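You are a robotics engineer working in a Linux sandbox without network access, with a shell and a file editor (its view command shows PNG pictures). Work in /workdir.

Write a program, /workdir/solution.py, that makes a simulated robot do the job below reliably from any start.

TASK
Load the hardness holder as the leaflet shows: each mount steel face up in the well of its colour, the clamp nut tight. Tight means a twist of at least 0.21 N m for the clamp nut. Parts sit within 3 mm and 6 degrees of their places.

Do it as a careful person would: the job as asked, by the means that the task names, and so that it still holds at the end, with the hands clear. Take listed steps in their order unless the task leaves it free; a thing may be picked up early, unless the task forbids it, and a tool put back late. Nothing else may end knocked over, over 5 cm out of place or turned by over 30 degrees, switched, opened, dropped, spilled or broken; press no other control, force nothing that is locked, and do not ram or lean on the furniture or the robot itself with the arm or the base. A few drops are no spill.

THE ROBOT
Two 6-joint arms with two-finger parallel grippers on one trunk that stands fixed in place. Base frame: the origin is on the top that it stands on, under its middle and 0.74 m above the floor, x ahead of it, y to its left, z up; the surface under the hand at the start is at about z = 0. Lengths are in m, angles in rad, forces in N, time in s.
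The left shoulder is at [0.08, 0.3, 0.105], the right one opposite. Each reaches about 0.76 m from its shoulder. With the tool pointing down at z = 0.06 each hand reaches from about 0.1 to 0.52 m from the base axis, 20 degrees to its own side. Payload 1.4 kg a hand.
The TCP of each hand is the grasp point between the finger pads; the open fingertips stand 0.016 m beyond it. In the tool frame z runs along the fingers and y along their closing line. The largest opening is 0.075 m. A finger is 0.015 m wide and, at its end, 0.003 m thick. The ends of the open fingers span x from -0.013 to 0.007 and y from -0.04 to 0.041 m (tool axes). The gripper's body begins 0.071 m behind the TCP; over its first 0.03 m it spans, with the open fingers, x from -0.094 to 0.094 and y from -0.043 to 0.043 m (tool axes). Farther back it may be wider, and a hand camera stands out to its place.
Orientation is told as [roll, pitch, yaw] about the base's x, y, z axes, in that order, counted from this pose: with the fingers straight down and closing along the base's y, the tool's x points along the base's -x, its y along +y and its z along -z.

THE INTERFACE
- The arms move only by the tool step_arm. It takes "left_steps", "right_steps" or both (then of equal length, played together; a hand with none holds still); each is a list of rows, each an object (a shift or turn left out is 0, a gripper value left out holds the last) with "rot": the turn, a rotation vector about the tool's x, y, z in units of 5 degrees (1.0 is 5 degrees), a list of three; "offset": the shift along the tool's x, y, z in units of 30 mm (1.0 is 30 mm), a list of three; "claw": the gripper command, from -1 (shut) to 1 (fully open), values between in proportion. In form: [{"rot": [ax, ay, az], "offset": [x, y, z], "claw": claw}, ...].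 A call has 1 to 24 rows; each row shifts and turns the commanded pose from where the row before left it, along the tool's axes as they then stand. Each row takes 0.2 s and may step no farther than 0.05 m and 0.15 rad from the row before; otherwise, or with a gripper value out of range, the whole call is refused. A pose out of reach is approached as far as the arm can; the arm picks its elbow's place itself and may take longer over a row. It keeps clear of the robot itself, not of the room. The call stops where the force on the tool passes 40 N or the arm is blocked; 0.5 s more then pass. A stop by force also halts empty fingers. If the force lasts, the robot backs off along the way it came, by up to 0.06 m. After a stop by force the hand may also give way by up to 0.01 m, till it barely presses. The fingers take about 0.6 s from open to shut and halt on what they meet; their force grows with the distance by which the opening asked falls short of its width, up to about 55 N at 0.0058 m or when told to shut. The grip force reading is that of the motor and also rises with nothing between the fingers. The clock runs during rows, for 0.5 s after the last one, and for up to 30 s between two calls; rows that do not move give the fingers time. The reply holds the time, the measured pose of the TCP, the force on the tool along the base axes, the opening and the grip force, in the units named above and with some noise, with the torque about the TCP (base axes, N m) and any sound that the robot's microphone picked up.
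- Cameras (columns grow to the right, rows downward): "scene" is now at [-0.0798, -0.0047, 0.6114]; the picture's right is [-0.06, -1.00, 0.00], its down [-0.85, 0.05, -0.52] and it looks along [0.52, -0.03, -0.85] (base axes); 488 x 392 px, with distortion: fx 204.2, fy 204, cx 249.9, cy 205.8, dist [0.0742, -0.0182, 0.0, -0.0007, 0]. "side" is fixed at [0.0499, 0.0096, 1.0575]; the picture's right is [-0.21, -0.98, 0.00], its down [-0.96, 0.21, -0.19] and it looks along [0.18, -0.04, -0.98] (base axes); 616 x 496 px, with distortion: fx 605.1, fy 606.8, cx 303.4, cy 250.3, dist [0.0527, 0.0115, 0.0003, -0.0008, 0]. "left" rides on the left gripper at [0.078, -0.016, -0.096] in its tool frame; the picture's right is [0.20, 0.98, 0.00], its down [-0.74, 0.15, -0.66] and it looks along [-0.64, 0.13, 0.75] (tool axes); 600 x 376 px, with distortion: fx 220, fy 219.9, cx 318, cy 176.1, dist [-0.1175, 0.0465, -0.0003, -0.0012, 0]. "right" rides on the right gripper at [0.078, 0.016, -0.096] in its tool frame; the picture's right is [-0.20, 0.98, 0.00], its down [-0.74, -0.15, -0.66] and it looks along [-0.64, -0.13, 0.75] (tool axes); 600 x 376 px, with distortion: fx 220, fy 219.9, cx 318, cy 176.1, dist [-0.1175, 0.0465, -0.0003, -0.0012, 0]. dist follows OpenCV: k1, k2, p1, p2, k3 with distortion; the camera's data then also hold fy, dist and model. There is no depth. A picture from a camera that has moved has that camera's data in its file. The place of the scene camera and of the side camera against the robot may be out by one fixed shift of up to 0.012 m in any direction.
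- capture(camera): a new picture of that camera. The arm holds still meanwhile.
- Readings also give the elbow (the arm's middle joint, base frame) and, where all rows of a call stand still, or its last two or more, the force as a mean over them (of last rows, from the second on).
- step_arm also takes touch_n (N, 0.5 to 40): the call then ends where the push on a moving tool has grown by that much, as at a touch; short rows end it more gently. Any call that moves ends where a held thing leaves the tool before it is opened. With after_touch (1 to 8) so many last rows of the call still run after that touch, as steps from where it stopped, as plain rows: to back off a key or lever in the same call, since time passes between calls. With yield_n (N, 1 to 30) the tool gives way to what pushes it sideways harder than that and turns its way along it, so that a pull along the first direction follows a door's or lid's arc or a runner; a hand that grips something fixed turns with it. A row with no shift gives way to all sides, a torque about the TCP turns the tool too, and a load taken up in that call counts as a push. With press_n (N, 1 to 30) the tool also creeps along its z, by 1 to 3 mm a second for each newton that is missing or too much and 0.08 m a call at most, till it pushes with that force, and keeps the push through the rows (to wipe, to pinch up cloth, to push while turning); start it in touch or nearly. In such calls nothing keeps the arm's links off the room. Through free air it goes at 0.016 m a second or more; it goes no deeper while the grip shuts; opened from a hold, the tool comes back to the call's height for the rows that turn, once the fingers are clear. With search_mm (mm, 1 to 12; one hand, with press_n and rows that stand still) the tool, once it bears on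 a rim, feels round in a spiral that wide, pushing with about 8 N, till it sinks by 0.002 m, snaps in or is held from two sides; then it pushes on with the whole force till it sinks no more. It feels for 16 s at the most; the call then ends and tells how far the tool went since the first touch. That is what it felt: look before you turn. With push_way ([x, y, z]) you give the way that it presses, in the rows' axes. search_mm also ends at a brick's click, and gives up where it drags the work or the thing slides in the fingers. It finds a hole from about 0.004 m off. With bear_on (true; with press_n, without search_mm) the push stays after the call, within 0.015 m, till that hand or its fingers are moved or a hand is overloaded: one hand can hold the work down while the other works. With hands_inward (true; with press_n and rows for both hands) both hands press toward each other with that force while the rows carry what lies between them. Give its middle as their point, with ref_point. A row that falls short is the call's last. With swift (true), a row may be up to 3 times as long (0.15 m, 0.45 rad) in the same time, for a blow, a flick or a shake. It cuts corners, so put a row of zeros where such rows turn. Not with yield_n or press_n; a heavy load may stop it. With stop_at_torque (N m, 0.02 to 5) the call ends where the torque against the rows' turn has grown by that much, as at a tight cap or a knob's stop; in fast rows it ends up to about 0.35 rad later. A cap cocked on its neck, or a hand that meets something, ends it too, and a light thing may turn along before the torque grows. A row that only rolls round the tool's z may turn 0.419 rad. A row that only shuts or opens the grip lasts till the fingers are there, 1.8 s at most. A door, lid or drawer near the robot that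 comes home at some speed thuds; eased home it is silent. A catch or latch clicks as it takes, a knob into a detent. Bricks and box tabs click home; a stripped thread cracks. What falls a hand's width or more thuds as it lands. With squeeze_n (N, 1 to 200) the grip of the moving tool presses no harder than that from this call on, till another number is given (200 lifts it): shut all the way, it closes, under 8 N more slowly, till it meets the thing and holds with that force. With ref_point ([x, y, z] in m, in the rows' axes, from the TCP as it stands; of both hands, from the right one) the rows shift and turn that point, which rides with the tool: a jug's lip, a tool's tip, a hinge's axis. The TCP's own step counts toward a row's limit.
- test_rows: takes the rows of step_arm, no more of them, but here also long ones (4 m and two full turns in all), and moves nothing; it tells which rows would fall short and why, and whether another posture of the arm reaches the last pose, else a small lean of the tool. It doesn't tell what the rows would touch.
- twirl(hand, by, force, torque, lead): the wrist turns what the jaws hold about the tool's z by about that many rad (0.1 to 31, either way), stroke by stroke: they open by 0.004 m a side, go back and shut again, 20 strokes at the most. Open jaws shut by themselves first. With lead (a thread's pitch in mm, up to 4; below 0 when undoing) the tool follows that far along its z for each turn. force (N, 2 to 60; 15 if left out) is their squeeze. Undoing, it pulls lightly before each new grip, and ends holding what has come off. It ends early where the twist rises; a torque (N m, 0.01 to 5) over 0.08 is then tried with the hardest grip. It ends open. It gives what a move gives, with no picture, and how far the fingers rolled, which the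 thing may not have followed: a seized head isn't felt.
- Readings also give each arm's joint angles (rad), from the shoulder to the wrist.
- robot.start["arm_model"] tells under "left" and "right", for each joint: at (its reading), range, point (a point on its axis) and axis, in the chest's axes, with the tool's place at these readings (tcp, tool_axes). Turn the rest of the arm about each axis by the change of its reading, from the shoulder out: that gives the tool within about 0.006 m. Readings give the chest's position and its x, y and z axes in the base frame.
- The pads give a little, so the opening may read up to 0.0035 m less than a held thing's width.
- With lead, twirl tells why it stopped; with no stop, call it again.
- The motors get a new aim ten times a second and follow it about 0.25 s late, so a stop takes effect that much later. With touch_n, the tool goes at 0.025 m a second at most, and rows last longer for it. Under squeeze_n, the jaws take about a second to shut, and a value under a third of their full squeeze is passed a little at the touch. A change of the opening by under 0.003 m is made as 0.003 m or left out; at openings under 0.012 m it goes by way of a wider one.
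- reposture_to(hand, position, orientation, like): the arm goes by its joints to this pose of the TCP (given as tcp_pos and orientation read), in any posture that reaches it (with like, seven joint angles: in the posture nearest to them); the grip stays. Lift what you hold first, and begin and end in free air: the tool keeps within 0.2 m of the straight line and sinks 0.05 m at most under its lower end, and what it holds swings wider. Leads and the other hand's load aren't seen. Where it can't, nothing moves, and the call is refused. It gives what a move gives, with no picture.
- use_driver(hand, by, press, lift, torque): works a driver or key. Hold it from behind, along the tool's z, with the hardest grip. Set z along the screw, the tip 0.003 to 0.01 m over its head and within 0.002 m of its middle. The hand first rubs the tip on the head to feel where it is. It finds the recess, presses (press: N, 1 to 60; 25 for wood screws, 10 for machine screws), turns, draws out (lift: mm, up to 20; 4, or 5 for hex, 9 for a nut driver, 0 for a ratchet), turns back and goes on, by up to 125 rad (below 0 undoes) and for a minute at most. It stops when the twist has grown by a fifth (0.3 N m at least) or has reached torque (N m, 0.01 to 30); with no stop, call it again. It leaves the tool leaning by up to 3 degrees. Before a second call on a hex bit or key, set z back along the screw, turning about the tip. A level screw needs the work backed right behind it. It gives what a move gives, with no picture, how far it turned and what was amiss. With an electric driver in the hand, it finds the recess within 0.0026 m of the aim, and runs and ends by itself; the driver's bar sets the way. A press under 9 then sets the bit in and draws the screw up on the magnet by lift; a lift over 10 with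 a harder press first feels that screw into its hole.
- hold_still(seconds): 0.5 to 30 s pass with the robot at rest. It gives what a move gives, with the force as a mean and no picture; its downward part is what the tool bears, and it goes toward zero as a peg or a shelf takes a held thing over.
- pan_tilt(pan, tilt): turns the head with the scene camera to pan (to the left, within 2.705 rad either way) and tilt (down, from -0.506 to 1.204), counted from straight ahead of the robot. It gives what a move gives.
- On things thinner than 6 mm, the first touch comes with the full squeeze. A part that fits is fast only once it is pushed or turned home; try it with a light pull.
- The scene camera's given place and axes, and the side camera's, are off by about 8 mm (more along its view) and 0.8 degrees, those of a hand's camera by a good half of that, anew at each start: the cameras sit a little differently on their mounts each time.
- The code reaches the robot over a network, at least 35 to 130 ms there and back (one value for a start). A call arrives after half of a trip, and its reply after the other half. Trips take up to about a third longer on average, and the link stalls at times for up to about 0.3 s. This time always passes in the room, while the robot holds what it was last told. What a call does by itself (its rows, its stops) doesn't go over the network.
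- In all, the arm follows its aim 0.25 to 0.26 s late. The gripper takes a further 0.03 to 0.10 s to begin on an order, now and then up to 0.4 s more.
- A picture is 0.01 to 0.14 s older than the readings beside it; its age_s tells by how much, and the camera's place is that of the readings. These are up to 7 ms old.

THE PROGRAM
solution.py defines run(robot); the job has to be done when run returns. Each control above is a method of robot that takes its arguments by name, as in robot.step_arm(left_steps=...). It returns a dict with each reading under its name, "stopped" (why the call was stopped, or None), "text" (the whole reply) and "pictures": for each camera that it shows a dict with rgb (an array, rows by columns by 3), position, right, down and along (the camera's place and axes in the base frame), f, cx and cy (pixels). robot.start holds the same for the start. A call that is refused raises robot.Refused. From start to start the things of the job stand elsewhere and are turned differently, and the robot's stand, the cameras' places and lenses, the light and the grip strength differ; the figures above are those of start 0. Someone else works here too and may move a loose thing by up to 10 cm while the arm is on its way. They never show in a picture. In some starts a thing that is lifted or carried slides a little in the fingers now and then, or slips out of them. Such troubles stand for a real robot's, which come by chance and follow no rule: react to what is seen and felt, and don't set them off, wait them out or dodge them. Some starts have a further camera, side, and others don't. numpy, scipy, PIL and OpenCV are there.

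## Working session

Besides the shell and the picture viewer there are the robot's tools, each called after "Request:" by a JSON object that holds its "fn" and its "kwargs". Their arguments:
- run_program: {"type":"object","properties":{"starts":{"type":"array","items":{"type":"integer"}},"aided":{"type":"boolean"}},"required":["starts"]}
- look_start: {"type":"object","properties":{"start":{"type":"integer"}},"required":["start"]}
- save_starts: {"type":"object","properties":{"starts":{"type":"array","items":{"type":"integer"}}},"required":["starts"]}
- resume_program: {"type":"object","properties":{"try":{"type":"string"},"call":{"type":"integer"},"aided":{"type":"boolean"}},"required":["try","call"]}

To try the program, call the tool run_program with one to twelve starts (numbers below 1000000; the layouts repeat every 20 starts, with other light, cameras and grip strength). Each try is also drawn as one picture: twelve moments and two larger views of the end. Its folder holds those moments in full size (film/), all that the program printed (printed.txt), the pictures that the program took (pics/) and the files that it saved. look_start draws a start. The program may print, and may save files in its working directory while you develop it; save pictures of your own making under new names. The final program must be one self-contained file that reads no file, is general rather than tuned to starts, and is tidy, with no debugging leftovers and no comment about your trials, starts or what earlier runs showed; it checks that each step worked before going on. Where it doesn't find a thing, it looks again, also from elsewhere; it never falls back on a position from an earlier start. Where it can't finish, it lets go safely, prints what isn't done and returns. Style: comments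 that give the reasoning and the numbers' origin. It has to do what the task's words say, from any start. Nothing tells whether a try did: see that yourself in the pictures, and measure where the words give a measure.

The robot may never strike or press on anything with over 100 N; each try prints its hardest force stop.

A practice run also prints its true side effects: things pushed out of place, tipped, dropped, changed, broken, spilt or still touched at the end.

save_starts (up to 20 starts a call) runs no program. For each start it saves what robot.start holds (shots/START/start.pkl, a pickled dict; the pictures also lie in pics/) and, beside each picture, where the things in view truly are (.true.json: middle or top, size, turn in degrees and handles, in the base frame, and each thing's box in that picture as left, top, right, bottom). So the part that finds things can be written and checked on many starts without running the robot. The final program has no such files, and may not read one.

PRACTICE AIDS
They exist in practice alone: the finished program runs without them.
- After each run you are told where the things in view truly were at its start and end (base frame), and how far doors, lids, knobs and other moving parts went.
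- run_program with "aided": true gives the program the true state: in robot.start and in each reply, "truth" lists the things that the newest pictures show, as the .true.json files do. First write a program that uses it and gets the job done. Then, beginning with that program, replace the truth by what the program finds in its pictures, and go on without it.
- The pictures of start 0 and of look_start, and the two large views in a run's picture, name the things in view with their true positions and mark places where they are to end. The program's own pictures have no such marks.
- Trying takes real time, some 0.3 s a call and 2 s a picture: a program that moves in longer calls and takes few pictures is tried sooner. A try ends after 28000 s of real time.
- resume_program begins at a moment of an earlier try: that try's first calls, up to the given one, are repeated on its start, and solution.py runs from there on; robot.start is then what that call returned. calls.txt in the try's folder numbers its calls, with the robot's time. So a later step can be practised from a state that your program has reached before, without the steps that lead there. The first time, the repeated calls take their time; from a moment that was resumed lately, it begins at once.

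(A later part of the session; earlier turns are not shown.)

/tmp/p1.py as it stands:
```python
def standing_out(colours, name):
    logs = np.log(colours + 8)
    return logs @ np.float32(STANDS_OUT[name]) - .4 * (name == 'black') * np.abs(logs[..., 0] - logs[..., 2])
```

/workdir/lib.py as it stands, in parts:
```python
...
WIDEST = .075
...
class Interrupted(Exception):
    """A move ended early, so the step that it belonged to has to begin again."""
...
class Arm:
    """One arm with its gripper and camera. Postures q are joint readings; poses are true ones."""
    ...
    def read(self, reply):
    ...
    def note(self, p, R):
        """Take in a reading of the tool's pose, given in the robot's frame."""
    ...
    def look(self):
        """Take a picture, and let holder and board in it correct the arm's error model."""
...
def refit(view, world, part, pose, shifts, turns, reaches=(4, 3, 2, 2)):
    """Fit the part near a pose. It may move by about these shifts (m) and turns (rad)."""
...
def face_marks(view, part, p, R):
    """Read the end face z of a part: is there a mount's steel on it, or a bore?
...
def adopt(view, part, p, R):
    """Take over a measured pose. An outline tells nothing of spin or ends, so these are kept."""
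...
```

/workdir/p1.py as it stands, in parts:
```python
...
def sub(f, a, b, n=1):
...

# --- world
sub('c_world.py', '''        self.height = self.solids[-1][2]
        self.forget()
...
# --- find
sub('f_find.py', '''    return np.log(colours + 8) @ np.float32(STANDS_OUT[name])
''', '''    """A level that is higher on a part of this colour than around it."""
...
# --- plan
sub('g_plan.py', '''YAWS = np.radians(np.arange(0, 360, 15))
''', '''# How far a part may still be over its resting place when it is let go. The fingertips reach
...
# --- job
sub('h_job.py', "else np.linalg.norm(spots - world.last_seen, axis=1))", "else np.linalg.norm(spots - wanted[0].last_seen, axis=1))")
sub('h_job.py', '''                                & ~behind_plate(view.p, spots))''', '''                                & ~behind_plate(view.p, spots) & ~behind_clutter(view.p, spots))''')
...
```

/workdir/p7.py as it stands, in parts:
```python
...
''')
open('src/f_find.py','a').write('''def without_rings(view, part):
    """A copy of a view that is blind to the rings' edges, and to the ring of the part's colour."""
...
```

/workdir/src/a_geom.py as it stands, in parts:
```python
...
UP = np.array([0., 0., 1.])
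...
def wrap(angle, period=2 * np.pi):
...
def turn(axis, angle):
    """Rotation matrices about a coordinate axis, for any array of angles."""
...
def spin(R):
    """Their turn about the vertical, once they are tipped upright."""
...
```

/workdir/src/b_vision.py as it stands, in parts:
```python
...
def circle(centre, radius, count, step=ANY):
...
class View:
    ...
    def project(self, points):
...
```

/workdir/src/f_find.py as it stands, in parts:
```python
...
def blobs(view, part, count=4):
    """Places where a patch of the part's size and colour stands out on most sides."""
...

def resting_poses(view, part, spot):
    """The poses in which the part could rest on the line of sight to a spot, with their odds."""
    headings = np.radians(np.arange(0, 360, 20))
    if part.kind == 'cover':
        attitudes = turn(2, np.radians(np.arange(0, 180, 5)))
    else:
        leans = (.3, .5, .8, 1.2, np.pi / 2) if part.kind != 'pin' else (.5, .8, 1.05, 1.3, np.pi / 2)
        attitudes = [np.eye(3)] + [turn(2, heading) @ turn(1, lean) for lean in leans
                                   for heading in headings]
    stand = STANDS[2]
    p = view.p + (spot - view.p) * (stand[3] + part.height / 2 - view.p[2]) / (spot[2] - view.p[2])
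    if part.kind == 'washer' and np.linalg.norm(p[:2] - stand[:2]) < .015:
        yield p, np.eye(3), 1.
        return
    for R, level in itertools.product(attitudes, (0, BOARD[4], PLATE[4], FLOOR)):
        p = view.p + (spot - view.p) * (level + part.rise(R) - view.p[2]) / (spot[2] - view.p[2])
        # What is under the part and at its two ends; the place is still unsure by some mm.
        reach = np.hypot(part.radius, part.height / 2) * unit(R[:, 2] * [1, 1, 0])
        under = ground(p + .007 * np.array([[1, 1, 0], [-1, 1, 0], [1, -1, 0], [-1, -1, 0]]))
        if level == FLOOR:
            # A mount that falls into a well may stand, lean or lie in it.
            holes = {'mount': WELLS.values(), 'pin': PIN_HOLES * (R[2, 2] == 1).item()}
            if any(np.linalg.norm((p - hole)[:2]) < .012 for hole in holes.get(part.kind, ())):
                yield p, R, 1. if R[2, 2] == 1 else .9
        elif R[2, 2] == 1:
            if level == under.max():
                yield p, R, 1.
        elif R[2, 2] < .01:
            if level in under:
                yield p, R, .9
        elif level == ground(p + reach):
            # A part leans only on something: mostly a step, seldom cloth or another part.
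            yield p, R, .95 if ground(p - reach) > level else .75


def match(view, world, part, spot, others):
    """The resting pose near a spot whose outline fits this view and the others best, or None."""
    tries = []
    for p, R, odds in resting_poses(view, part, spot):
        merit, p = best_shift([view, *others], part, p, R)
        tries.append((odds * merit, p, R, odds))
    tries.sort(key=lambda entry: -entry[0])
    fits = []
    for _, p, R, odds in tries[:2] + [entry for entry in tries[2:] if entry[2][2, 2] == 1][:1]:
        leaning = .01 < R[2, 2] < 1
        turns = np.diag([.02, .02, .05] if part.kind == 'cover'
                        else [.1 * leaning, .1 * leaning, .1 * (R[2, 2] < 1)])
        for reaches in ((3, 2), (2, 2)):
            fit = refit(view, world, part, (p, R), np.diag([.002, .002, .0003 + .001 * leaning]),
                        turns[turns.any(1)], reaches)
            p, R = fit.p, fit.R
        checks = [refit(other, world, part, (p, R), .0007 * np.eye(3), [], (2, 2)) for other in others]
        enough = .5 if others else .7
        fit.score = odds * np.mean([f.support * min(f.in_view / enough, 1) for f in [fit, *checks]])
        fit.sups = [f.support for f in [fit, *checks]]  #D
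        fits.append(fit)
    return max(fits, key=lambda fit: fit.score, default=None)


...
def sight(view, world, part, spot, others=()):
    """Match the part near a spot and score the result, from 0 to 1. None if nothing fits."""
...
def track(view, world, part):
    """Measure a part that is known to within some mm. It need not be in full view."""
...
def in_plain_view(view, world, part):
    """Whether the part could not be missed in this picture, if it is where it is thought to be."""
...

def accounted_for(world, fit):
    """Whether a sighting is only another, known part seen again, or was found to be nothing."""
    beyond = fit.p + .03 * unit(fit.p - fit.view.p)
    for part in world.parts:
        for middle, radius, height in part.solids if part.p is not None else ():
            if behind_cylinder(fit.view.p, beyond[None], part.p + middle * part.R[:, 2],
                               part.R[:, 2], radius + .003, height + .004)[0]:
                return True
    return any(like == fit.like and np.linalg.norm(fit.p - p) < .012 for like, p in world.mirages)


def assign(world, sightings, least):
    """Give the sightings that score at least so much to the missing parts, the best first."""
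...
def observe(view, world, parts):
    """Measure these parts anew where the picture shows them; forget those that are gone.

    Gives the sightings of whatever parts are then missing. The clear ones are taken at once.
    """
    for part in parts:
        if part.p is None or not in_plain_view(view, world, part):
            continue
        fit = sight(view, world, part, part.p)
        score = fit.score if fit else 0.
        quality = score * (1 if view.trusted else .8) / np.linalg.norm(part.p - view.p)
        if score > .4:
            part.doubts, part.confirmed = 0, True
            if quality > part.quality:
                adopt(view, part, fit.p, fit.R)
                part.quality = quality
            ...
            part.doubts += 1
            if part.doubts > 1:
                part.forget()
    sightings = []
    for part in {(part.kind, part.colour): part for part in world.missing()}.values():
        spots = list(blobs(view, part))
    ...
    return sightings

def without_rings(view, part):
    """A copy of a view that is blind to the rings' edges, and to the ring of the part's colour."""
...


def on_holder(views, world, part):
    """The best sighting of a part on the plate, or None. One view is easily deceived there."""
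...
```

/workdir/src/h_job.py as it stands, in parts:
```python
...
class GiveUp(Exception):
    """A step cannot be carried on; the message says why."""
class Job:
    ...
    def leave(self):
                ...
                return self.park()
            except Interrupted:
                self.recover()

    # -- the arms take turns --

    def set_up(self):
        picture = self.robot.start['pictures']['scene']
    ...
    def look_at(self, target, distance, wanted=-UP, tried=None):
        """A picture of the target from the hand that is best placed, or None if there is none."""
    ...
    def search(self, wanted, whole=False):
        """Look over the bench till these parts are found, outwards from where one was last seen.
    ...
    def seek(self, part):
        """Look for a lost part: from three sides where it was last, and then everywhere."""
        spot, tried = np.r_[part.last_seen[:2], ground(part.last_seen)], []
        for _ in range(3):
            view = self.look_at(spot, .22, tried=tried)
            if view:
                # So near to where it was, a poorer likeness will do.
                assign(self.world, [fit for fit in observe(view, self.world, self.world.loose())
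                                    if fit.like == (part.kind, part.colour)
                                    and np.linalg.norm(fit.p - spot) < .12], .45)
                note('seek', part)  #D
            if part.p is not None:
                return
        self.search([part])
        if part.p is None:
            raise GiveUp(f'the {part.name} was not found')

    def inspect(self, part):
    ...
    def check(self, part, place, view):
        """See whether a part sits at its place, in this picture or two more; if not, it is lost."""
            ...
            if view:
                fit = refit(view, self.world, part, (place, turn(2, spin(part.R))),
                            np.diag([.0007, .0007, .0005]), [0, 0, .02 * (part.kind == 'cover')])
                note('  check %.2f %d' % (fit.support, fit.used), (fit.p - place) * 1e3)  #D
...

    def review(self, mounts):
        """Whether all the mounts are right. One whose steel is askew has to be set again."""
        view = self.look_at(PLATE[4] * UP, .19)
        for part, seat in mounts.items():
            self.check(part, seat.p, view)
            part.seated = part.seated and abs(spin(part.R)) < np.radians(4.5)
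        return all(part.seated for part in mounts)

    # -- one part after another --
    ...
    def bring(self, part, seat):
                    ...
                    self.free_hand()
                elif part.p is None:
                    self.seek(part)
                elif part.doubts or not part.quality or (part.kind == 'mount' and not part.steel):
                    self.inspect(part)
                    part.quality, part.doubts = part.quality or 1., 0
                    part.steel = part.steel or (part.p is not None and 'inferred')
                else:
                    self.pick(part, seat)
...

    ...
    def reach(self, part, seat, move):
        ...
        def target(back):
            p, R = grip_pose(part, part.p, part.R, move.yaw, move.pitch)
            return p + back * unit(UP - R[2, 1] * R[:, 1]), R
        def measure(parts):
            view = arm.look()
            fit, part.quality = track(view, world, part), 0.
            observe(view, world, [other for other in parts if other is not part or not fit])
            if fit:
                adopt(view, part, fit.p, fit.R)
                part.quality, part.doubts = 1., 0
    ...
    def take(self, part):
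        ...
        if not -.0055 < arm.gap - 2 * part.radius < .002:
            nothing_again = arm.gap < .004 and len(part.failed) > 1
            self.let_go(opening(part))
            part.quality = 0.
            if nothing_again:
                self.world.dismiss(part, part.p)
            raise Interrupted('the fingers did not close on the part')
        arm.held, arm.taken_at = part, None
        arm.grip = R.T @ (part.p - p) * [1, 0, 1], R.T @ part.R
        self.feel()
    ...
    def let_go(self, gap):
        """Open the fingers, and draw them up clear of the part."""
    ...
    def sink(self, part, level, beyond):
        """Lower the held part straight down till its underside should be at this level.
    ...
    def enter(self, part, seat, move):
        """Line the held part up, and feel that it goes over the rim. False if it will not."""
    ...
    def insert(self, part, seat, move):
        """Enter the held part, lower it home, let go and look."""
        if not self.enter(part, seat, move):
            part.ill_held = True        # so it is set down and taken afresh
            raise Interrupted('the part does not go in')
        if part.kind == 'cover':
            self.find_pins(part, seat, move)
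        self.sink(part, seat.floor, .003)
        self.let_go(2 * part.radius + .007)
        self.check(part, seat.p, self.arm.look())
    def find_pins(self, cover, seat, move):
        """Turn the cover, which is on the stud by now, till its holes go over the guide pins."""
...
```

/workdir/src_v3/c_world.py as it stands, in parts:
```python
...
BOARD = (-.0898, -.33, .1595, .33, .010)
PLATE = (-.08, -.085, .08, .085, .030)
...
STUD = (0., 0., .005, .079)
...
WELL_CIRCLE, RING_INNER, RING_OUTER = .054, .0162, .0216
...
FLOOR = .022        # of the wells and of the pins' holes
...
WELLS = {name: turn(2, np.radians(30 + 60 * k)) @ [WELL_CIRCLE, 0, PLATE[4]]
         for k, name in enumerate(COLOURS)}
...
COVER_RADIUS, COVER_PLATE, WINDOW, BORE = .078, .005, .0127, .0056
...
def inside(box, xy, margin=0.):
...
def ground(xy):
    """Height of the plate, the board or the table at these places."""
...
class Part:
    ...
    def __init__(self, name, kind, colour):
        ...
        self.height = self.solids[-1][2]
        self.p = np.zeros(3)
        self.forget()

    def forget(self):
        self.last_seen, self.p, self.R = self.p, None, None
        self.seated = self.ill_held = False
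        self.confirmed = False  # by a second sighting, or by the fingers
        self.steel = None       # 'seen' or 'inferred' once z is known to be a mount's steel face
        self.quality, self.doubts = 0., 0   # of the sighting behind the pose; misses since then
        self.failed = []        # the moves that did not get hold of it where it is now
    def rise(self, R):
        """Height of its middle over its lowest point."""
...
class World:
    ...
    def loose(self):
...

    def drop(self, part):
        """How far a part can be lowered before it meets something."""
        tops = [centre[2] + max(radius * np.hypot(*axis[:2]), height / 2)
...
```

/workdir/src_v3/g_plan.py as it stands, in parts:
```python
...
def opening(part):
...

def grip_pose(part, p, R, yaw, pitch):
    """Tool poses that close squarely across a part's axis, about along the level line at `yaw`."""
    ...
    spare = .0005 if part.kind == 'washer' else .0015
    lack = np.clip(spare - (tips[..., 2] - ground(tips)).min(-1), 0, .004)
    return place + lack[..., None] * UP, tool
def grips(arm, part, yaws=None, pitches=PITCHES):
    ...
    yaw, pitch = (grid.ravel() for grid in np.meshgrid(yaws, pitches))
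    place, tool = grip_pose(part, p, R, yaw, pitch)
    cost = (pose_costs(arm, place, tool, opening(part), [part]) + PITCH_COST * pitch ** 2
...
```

```bash
cd /workdir; cat > p8.py <<'E'
exec(open('p1.py').read().split('# --- world')[0])
s=open('src/f_find.py').read();open('src/f_find.py','w').write(s[:s.index('def without_rings')]+'''def blinded(view, world, part):
    """A copy of a view that is blind to known edges, and to the ring of the part's colour."""
    view = copy.copy(view)
    view.mask = view.mask.copy()
    rims = [(well, radius) for name, well in WELLS.items() for radius in np.linspace(
        RING_INNER, RING_OUTER, 4 if name == part.colour != 'black' else 2)]
    if world.cover.p is not None:
        top = world.cover.p + (COVER_PLATE - world.cover.height / 2) * UP
        rims = rims * (not world.cover.seated) + [
            (top + world.cover.R @ (well * [1, 1, 0]), WINDOW) for well in WELLS.values()]
    rims += [(centre + height / 2 * UP, radius)
             for centre, axis, radius, height in world.cylinders() if abs(axis[2]) > .98]
    for centre, radius in rims:
        pixels = view.project(circle(centre, radius, 48)[:, :3])
        cv2.polylines(view.mask, [(16 * pixels).astype(np.int32)], True, 1, 2, shift=4)
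    return view


def cross_sight(views, world, part):
    """The best sighting of a part on the plate or the cover, or None.

    Both are full of circles that deceive a single view, so all the views have to agree.
    """
    def over_them(p, margin):
        return inside(PLATE, p, margin) or (cover.p is not None and np.linalg.norm(
            (p - cover.p)[:2]) < COVER_RADIUS + margin)

    cover, fits = world.cover, []
    blind = [blinded(view, world, part) for view in views]
    for view, first in zip(views, blind):
        spots = list(blobs(view, part))
        if part.kind == 'mount':
            spots.append(WELLS[part.colour] + .007 * UP)    # there it merges with its ring
        fits += [sight(first, world, part, spot, [other for other in blind if other is not first])
                 for spot in spots if over_them(spot, .045)]
    fits = [fit for fit in fits if fit and over_them(fit.p, .015) and not is_mirage(world, fit)
            and fit.p[2] > world.surface(fit.p) - .001]
    return max(fits, key=lambda fit: fit.score, default=None)


''')
sub('f_find.py', '''    return any(like == fit.like and np.linalg.norm(fit.p - p) < .012 for like, p in world.mirages)
''', '''    return is_mirage(world, fit)
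''')
sub('f_find.py', '''def accounted_for(world, fit):''', '''def is_mirage(world, fit):
    return any(like == fit.like and np.linalg.norm(fit.p - p) < .012 for like, p in world.mirages)


def accounted_for(world, fit):''')
sub('f_find.py', '''def resting_poses(view, part, spot):
    """The poses in which the part could rest on the line of sight to a spot, with their odds."""
''', '''def resting_poses(view, part, spot, surface):
    """The poses in which the part could rest on the line of sight to a spot, with their odds.

    surface(xy) gives the height of what there is to rest on.
    """
''')
sub('f_find.py', '''    for R, level in itertools.product(attitudes, (0, BOARD[4], PLATE[4], FLOOR)):
''', '''    levels = {0, BOARD[4], PLATE[4], FLOOR, *surface(np.linspace(spot, view.p, 40)[:12])}
    for R, level in itertools.product(attitudes, levels):
''')
sub('f_find.py', "under = ground(p + .007", "under = surface(p + .007")
sub('f_find.py', "elif level == ground(p + reach):", "elif level == surface(p + reach):")
sub('f_find.py', ".95 if ground(p - reach) > level else .75", ".95 if surface(p - reach) > level else .75")
sub('f_find.py', "in resting_poses(view, part, spot):", "in resting_poses(view, part, spot, world.surface if others else ground):")
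sub('f_find.py', "if part.p is None or not in_plain_view(view, world, part):", "if part.p is None or part.cross_sighted or not in_plain_view(view, world, part):")
sub('c_world.py', '''        self.confirmed = False  # by a second sighting, or by the fingers
''', '''        self.confirmed = False  # by a second sighting, or by the fingers
        self.cross_sighted = False      # where a single view would only spoil what is known
''')
sub('c_world.py', '''    def drop(self, part):
''', '''    def surface(self, xy, but=()):
        """Height of the ground, or of the upright thing that stands on it, at these places."""
        top = ground(xy)
        for centre, axis, radius, height in self.cylinders(but):
            over = (np.linalg.norm((xy - centre)[..., :2], axis=-1) < radius) & (abs(axis[2]) > .98)
            top = np.maximum(top, over * (centre[2] + height / 2))
        return top

    def drop(self, part):
''')
sub('g_plan.py', "def grip_pose(part, p, R, yaw, pitch):", "def grip_pose(world, part, p, R, yaw, pitch):")
sub('g_plan.py', "lack = np.clip(spare - (tips[..., 2] - ground(tips)).min(-1), 0, .004)",
    "under = np.maximum(ground(tips), np.minimum(world.surface(tips, [part]), p[2] - part.rise(R)))\n    lack = np.clip(spare - (tips[..., 2] - under).min(-1), 0, .004)")
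sub('g_plan.py', "place, tool = grip_pose(part,", "place, tool = grip_pose(arm.world, part,", 2)
sub('h_job.py', "p, R = grip_pose(part,", "p, R = grip_pose(world, part,")
# seek
sub('h_job.py', '''        """Look for a lost part: from three sides where it was last, and then everywhere."""
        spot, tried = np.r_[part.last_seen[:2], ground(part.last_seen)], []
        for _ in range(3):
            view = self.look_at(spot, .22, tried=tried)
            if view:
                # So near to where it was, a poorer likeness will do.
                assign(self.world, [fit for fit in observe(view, self.world, self.world.loose())
                                    if fit.like == (part.kind, part.colour)
                                    and np.linalg.norm(fit.p - spot) < .12], .45)
                note('seek', part)  #D
            if part.p is not None:
                return
        self.search([part])
        if part.p is None:
            raise GiveUp(f'the {part.name} was not found')
''', '''        """Look for a lost part: where it was last, on the holder and the cover, then everywhere."""
        world = self.world
        for spot in (part.last_seen, np.zeros(3), world.cover.p):
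            if spot is not None and self.seek_at(part, np.r_[spot[:2], ground(spot)]):
                return
        self.search([part])
        if part.p is None:
            raise GiveUp(f'the {part.name} was not found')

    def seek_at(self, part, spot):
        """Look for a part from three sides of a spot. True if it was found."""
        world, tried, views = self.world, [], []
        for _ in range(3):
            view = self.look_at(spot, .21, tried=tried)
            if view:
                views += [view] * bool(view.trusted)
                # It is known to be about, so a poorer likeness will do.
                assign(world, [fit for fit in observe(view, world, world.loose())
                               if fit.like == (part.kind, part.colour)
                               and np.linalg.norm(fit.p - spot) < .12], .45)
                note('seek', part)  #D
            if part.p is not None:
                return True
        fit = len(views) > 1 and part is not world.cover and cross_sight(views, world, part)
        note('cross', fit and (fit.p * 1e3, fit.score).__repr__())  #D
        # Bare wells and windows score up to 0.19.
        if fit and fit.score > .2:
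            for view in views:
                adopt(view, part, fit.p, fit.R)
            part.cross_sighted, part.quality, part.steel = True, 1., part.steel or 'inferred'
        return part.p is not None
''')
sub('h_job.py', '''                elif part.p is None:
                    self.seek(part)
''', '''                elif part.p is None:
                    if seat and seat.rim == STUD[3] and np.linalg.norm(part.last_seen[:2]) < .02:
                        self.check(part, seat.p, None)      # it may have dropped onto the stud
                    if part.seated:
                        return
                    self.seek(part)
''')
sub('h_job.py', '''                fit = refit(view, self.world, part, (place, turn(2, spin(part.R))),
''', '''                R = np.eye(3) if part.p is None else turn(2, spin(part.R))
                fit = refit(view, self.world, part, (place, R),
''')
sub('c_world.py', '''        self.p = np.zeros(3)
        self.forget()

    def forget(self):
        self.last_seen, self.p, self.R = self.p, None, None
''', '''        self.p, self.last_seen = None, np.zeros(3)
        self.forget()

    def forget(self):
        if self.p is not None:
            self.last_seen = self.p
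        self.p = self.R = None
''')
sub('c_world.py', '''        if part.p is not None:
            part.forget()

    def cylinders''', '''        part.forget()

    def cylinders''')
sub('h_job.py', '''        except Interrupted:
            part.failed.append(move)
            raise
''', '''        except Interrupted:
            part.failed.append(move)
            if part.cross_sighted and (not part.quality or len(part.failed) > 2):
                part.forget()
            raise
''')
sub('h_job.py', '''            view = arm.look()
            fit, part.quality = track(view, world, part), 0.
''', '''            view = arm.look()
            if part.cross_sighted:
                return
            fit, part.quality = track(view, world, part), 0.
''')
sub('h_job.py', '''            nothing_again = arm.gap < .004 and len(part.failed) > 1
            self.let_go(opening(part))
            part.quality = 0.
            if nothing_again:
''', '''            nothing_there = arm.gap < .004 and (len(part.failed) > 1 or part.cross_sighted)
            self.let_go(opening(part))
            part.quality = 0.
            if nothing_there:
''')
sub('h_job.py', "        arm.held, arm.taken_at = part, None\n", "        arm.held, arm.taken_at, part.cross_sighted = part, None, False\n")
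sub('h_job.py', '''            if part.p is not None:
                part.quality = 0.
                room''', '''            if part.p is not None:
                part.quality *= part.cross_sighted
                room''')
# review
sub('h_job.py', '''        """Whether all the mounts are right. One whose steel is askew has to be set again."""
        view = self.look_at(PLATE[4] * UP, .19)
        for part, seat in mounts.items():
            self.check(part, seat.p, view)
            part.seated = part.seated and abs(spin(part.R)) < np.radians(4.5)
        return all(part.seated for part in mounts)
''', '''        """Whether all the mounts are right. One whose steel is askew or unseen is set again."""
        tried = []
        views = list(filter(None, (self.look_at(PLATE[4] * UP, .19, tried=tried) for _ in range(3))))
        for part, seat in mounts.items():
            self.check(part, seat.p, views[0] if views else None)
            if part.seated:
                marks = [face_marks(view, part, part.p, part.R) for view in views]
                turns = [spin(mark[2]) for mark in marks if mark and mark[0] > .4]
                note('review', part, np.degrees(turns))  #D
                if turns:
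                    part.R = turn(2, np.median(wrap(np.r_[turns, spin(part.R)] - turns[0])) + turns[0])
                else:
                    part.steel = None
                # The task allows 6 degrees, and the reading is good to about 1.
                part.seated = bool(turns) and abs(spin(part.R)) < np.radians(4)
        return all(part.seated for part in mounts)
''')
# do not let go of what is not home
sub('h_job.py', '''        if not self.enter(part, seat, move):
            part.ill_held = True        # so it is set down and taken afresh
            raise Interrupted('the part does not go in')
        if part.kind == 'cover':
            self.find_pins(part, seat, move)
        self.sink(part, seat.floor, .003)
''', '''        entered = self.enter(part, seat, move)
        if entered and part.kind == 'cover':
            self.find_pins(part, seat, move)
        if not entered or self.sink(part, seat.floor, .003) > .004:
            part.ill_held = True        # so it is set down and taken afresh
            raise Interrupted('the part does not go in')
''')
E
python3 p8.py;./build.sh empty.py; sed -i 's/on_holder/cross_sight/' t35.py t36.py
export OMP_NUM_THREADS=1 OPENBLAS_NUM_THREADS=1; python3 t35.py 020_start98 white 94 250 '[-46,-27,37]' 4 |tail -n +2 & python3 t35.py 020_start98 white 381 860 '[-46,-27,37]' 5 |tail -n +2 > v/o2.txt; wait; cat v/o2.txt; python3 t35.py 020_start84 second 632 950 '[-54,5,36]' 3|tail -n +2; python3 t36.py
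```

```text
[98, 101, 103] 10.1s [-46.1 -27.2  37. ] T90 h95 shape 0.57 sc 0.29
[98, 101, 213] 10.1s [-46.5 -27.1  37. ] T90 h-82 shape 0.50 sc 0.24
[105, 151, 168] 7.4s [-46.8 -27.7  37. ] T90 h-84 shape 0.59 sc 0.27
[98, 117, 168] 6.5s [-46.9 -27.7  37. ] T90 h-84 shape 0.54 sc 0.27
[398, 404, 426] 10.0s [-46.  -26.8  37. ] T90 h-85 shape 0.60 sc 0.42
[710, 722, 806] 7.9s [-45.9 -27.1  37. ] T90 h-81 shape 0.38 sc 0.16
[539, 728, 794] 8.4s [-45.4 -27.5  37. ] T90 h-81 shape 0.48 sc 0.29
[404, 714, 798] 8.8s [-47.  -26.8  37. ] T90 h-85 shape 0.43 sc 0.15
[474, 529, 796] 8.5s [-45.6 -26.7  37. ] T90 h-84 shape 0.48 sc 0.30
[632, 634, 636] 4.7s [-54.4   6.6  36. ] T90 h-162 shape 0.55 sc 0.42
[761, 794, 846] 4.5s [-53.9   5.5  36. ] T90 h10 shape 0.58 sc 0.36
[642, 802, 846] 4.6s [-54.1   5.   36. ] T90 h-164 shape 0.51 sc 0.46
black mount 7 0.21 0.10 0.10 0.09 0.08 0.06 0.06
    shape 0.32 start84 [88, 90, 201] [  69.  -185.8   24.9] 0.0
    shape 0.49 start91 [4, 8, 15] [  0.8 -50.8  35.9] 14.460019310246535
blue mount 10 0.04 0.04 0.03 0.03 0.03 0.03 0.03 0.02 0.02 0.02
    shape 0.20 start84 [88, 90, 201] [ 1.1 61.9 36.1] 17.104072365330666
    shape 0.16 start90 [4, 8, 14] [ 6.9 48.8 40. ] 0.0
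clamp nut 9 0.22 0.08 0.08 0.07 0.07 0.07 0.06 0.03 0.00
    shape 0.37 start84 [88, 90, 201] [  67.9 -184.5   27.1] 28.952557737180264
    shape 0.19 start92 [4, 8, 25] [ 62.3 -64.2  40.9] 16.985080452303
second guide pin 10 0.19 0.17 0.15 0.12 0.10 0.08 0.04 0.03 0.02 0.00
    shape 0.33 start83 [4, 8, 12] [-50.5   9.3  47. ] 0.0
    shape 0.43 start92 [4, 8, 25] [-51.5  13.5  47. ] 0.0
washer 8 0.05 0.03 0.03 0.02 0.00 0.00 0.00 0.00
    shape 0.17 start97 [14, 23, 31] [-49.6  12.7  44.6] 90.0
    shape 0.29 start90 [4, 8, 14] [-42.4  23.6  38.7] 28.857069112838886
white mount 7 0.12 0.12 0.12 0.10 0.07 0.06 0.06
    shape 0.37 start96 [10, 12, 19] [-43.4 -22.8  35.9] 16.19284476340958
    shape 0.38 start99 [4, 6, 8] [ 45.6 -96.9  27.4] 66.42766638833527
yellow mount 10 0.11 0.10 0.09 0.05 0.04 0.04 0.04 0.03 0.02 0.01
    shape 0.31 start84 [12, 20, 31] [-40.1  24.2  38. ] 26.818075736661147
    shape 0.31 start91 [4, 8, 15] [-38.8  27.2  38. ] 27.919478764891142
```

```bash
cd /workdir; cat > p9.py <<'E'
exec(open('p1.py').read().split('# --- world')[0])
sub('f_find.py', '''    fits = [fit for fit in fits if fit and over_them(fit.p, .015) and not is_mirage(world, fit)
            and fit.p[2] > world.surface(fit.p) - .001]
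''', '''    core = circle([0, 0, 0], .6 * min(part.radius, part.height / 2), 8)[:, :3]
    fits = [fit for fit in fits if fit and over_them(fit.p, .015) and not is_mirage(world, fit)
            and fit.p[2] > world.surface(fit.p + core).max() - .001]
''')
E
python3 p9.py; cat > drop.py <<'E'


# ---- dev: practise recovery by letting parts fall on purpose ----
import hashlib
DROP = dict(mount=.3, pin=.4, cover=.3, washer=.5, nut=.5)
_send = Arm.send
PLANNED = {}
def send(self, rows, gap=None, **options):
    global RNG
    if not PLANNED:
        RNG = np.random.default_rng(int(hashlib.md5(repr(TAP.start['left_tcp_pos']).encode() + repr(TAP.start['right_tcp_pos']).encode()).hexdigest()[:8], 16))
        for p in self.world.parts: PLANNED[p.name] = int(RNG.choice([0, 1, 1, 1, 1, 2, 3, 4])) if RNG.random() < DROP[p.kind] else -1
    part = self.held
    moving = [i for i, r in enumerate(rows) if r]
    if part and gap is None and moving:
        PLANNED[part.name] -= 1
        if PLANNED[part.name] == -1:
            k = moving[int(len(moving) * RNG.uniform(.3, 1))]
            wide = float(2 * (2 * part.radius + .005) / WIDEST - 1)
            rows = [dict(r) for r in rows] + [{} for _ in range(6)]
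            for i in range(k, len(rows)): rows[i]['claw'] = wide if i < k + 2 else -1.
            note('DROP', part, 'row %d of %d' % (k, len(moving)))
    return _send(self, rows, gap, **options)
Arm.send = send
E
sed -i 's/> 4200/> 6000/' devlog.py; ./build.sh drop.py; export OMP_NUM_THREADS=1 OPENBLAS_NUM_THREADS=1; time python3 t14.py 'range(0,20,4)' | tail -30 | cut -c1-150; cat mock.py | head -30
```

```text
0 1s  |yel R0/0 |bla R0/0 |gre R0/0 |red R0/0 |blu R1/8 |whi R5/24 |pin L1/-16 |pin R0/0 |cov R0/0 |was R1/8 |nut L1/-16 [5, 36]
4 2s  |gre L0/0 |yel L0/0 |bla L0/0 |red R0/8 |blu R3/16 |whi l9/32 L0/0 |pin L0/0 |pin R0/0 |cov R0/0 |was L0/8 |nut L0/-8 [35, 35]
8 2s  |gre L2/16 |blu R0/0 |whi R0/0 |red R0/0 |yel L2/8 |bla l5/16 R0/0 |pin R0/0 |pin L2/-16 |cov R0/0 |was R1/8 |nut L1/-16 [5, 36]
12 3s  |gre L0/0 |bla L0/-8 |red R0/8 |blu R1/8 |yel l6/-8 R0/0 |whi l5/24 L0/0 |pin L0/0 |pin L0/0 |cov R0/0 |was L1/16 |nut R1/-16 [35, 35]
16 3s  |blu L0/0 |yel L0/0 |whi L0/0 |red R0/0 |gre L0/-8 |bla l16/16~ r7/-32 R0/0 |pin R0/0 |pin L0/0 |cov R0/0 |was L0/8 |nut L1/-16 [35, 35]
import sys,pickle,os,numpy as np,copy
from mont import load,truth
import solution as S
from scipy.spatial.transform import Rotation as Rot
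class Mock:
    class Refused(Exception):pass
    def __init__(s,i):
        s.start=load(i);s.start['truth']=truth(i);s.st={k:v for k,v in s.start.items() if k!='pictures'}
        s.cmd={h:(np.array(s.start[h+'_tcp_pos']),Rot.from_euler('xyz',s.start[h+'_orientation']).as_matrix()@S.DOWN) for h in S.SIDE};s.q={h:S.inverse(s.cmd[h][0]-[.06,.3*S.SIDE[h],.105],s.cmd[h][1])[0] for h in S.SIDE}
        s.cam={}
        for h in S.SIDE:
            v=S.View(s.start['pictures'][h]);p,R=s.cmd[h];s.cam[h]=R.T@(v.p-p),R.T@v.R
    def pose(s,h):
        p,R=S.chain(s.q[h])[:2];return p+[.06,.3*S.SIDE[h],.105],R
    def step_arm(s,left_steps=None,right_steps=None,**k):
        h='left' if left_steps else 'right';rows=left_steps or right_steps;assert 1<=len(rows)<=24
        p,R=s.cmd[h]
        for r in rows:
            o=np.array(r.get('offset',[0,0,0]))*.03;a=np.radians(np.array(r.get('rot',[0,0,0]))*5);assert np.linalg.norm(o)<=.05 and np.linalg.norm(a)<=.15
            p=p+R@o;R=R@S.rotation(a);c,sp=S.inverse(p-[.06,.3*S.SIDE[h],.105],R)
            if sp<0 or S.joint_margin(c)<-.05:print('OUT OF REACH',c,sp)
            s.q[h]=np.clip(s.q[h],c-S.JOINT_LAG[0],c-S.JOINT_LAG[1])
            if 'claw' in r:s.st[h+'_finger_gap']=.0375*(r['claw']+1)
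        s.cmd[h]=p,R;p,R=s.pose(h);s.st[h+'_tcp_pos']=p;s.st[h+'_orientation']=Rot.from_matrix(R@S.DOWN).as_euler('xyz');s.st['clock']+=.5+.2*len(rows);s.st['stopped']=None
        return dict(s.st)
    def test_rows(s,**k): assert len(list(k.values())[0])<=24;return {'text':'every row is in reach'}
    def capture(s,camera):
        pic=dict(s.start['pictures'][camera]);p,R=s.pose(camera);A=R@s.cam[camera][1]
        pic.update(position=p+R@s.cam[camera][0],right=A[:,0],down=A[:,1],along=A[:,2],rgb=np.zeros_like(pic['rgb']));return {'pictures':{camera:pic}}
if __name__=='__main__':
real	0m12.729s
user	0m12.338s
sys	0m0.096s
```

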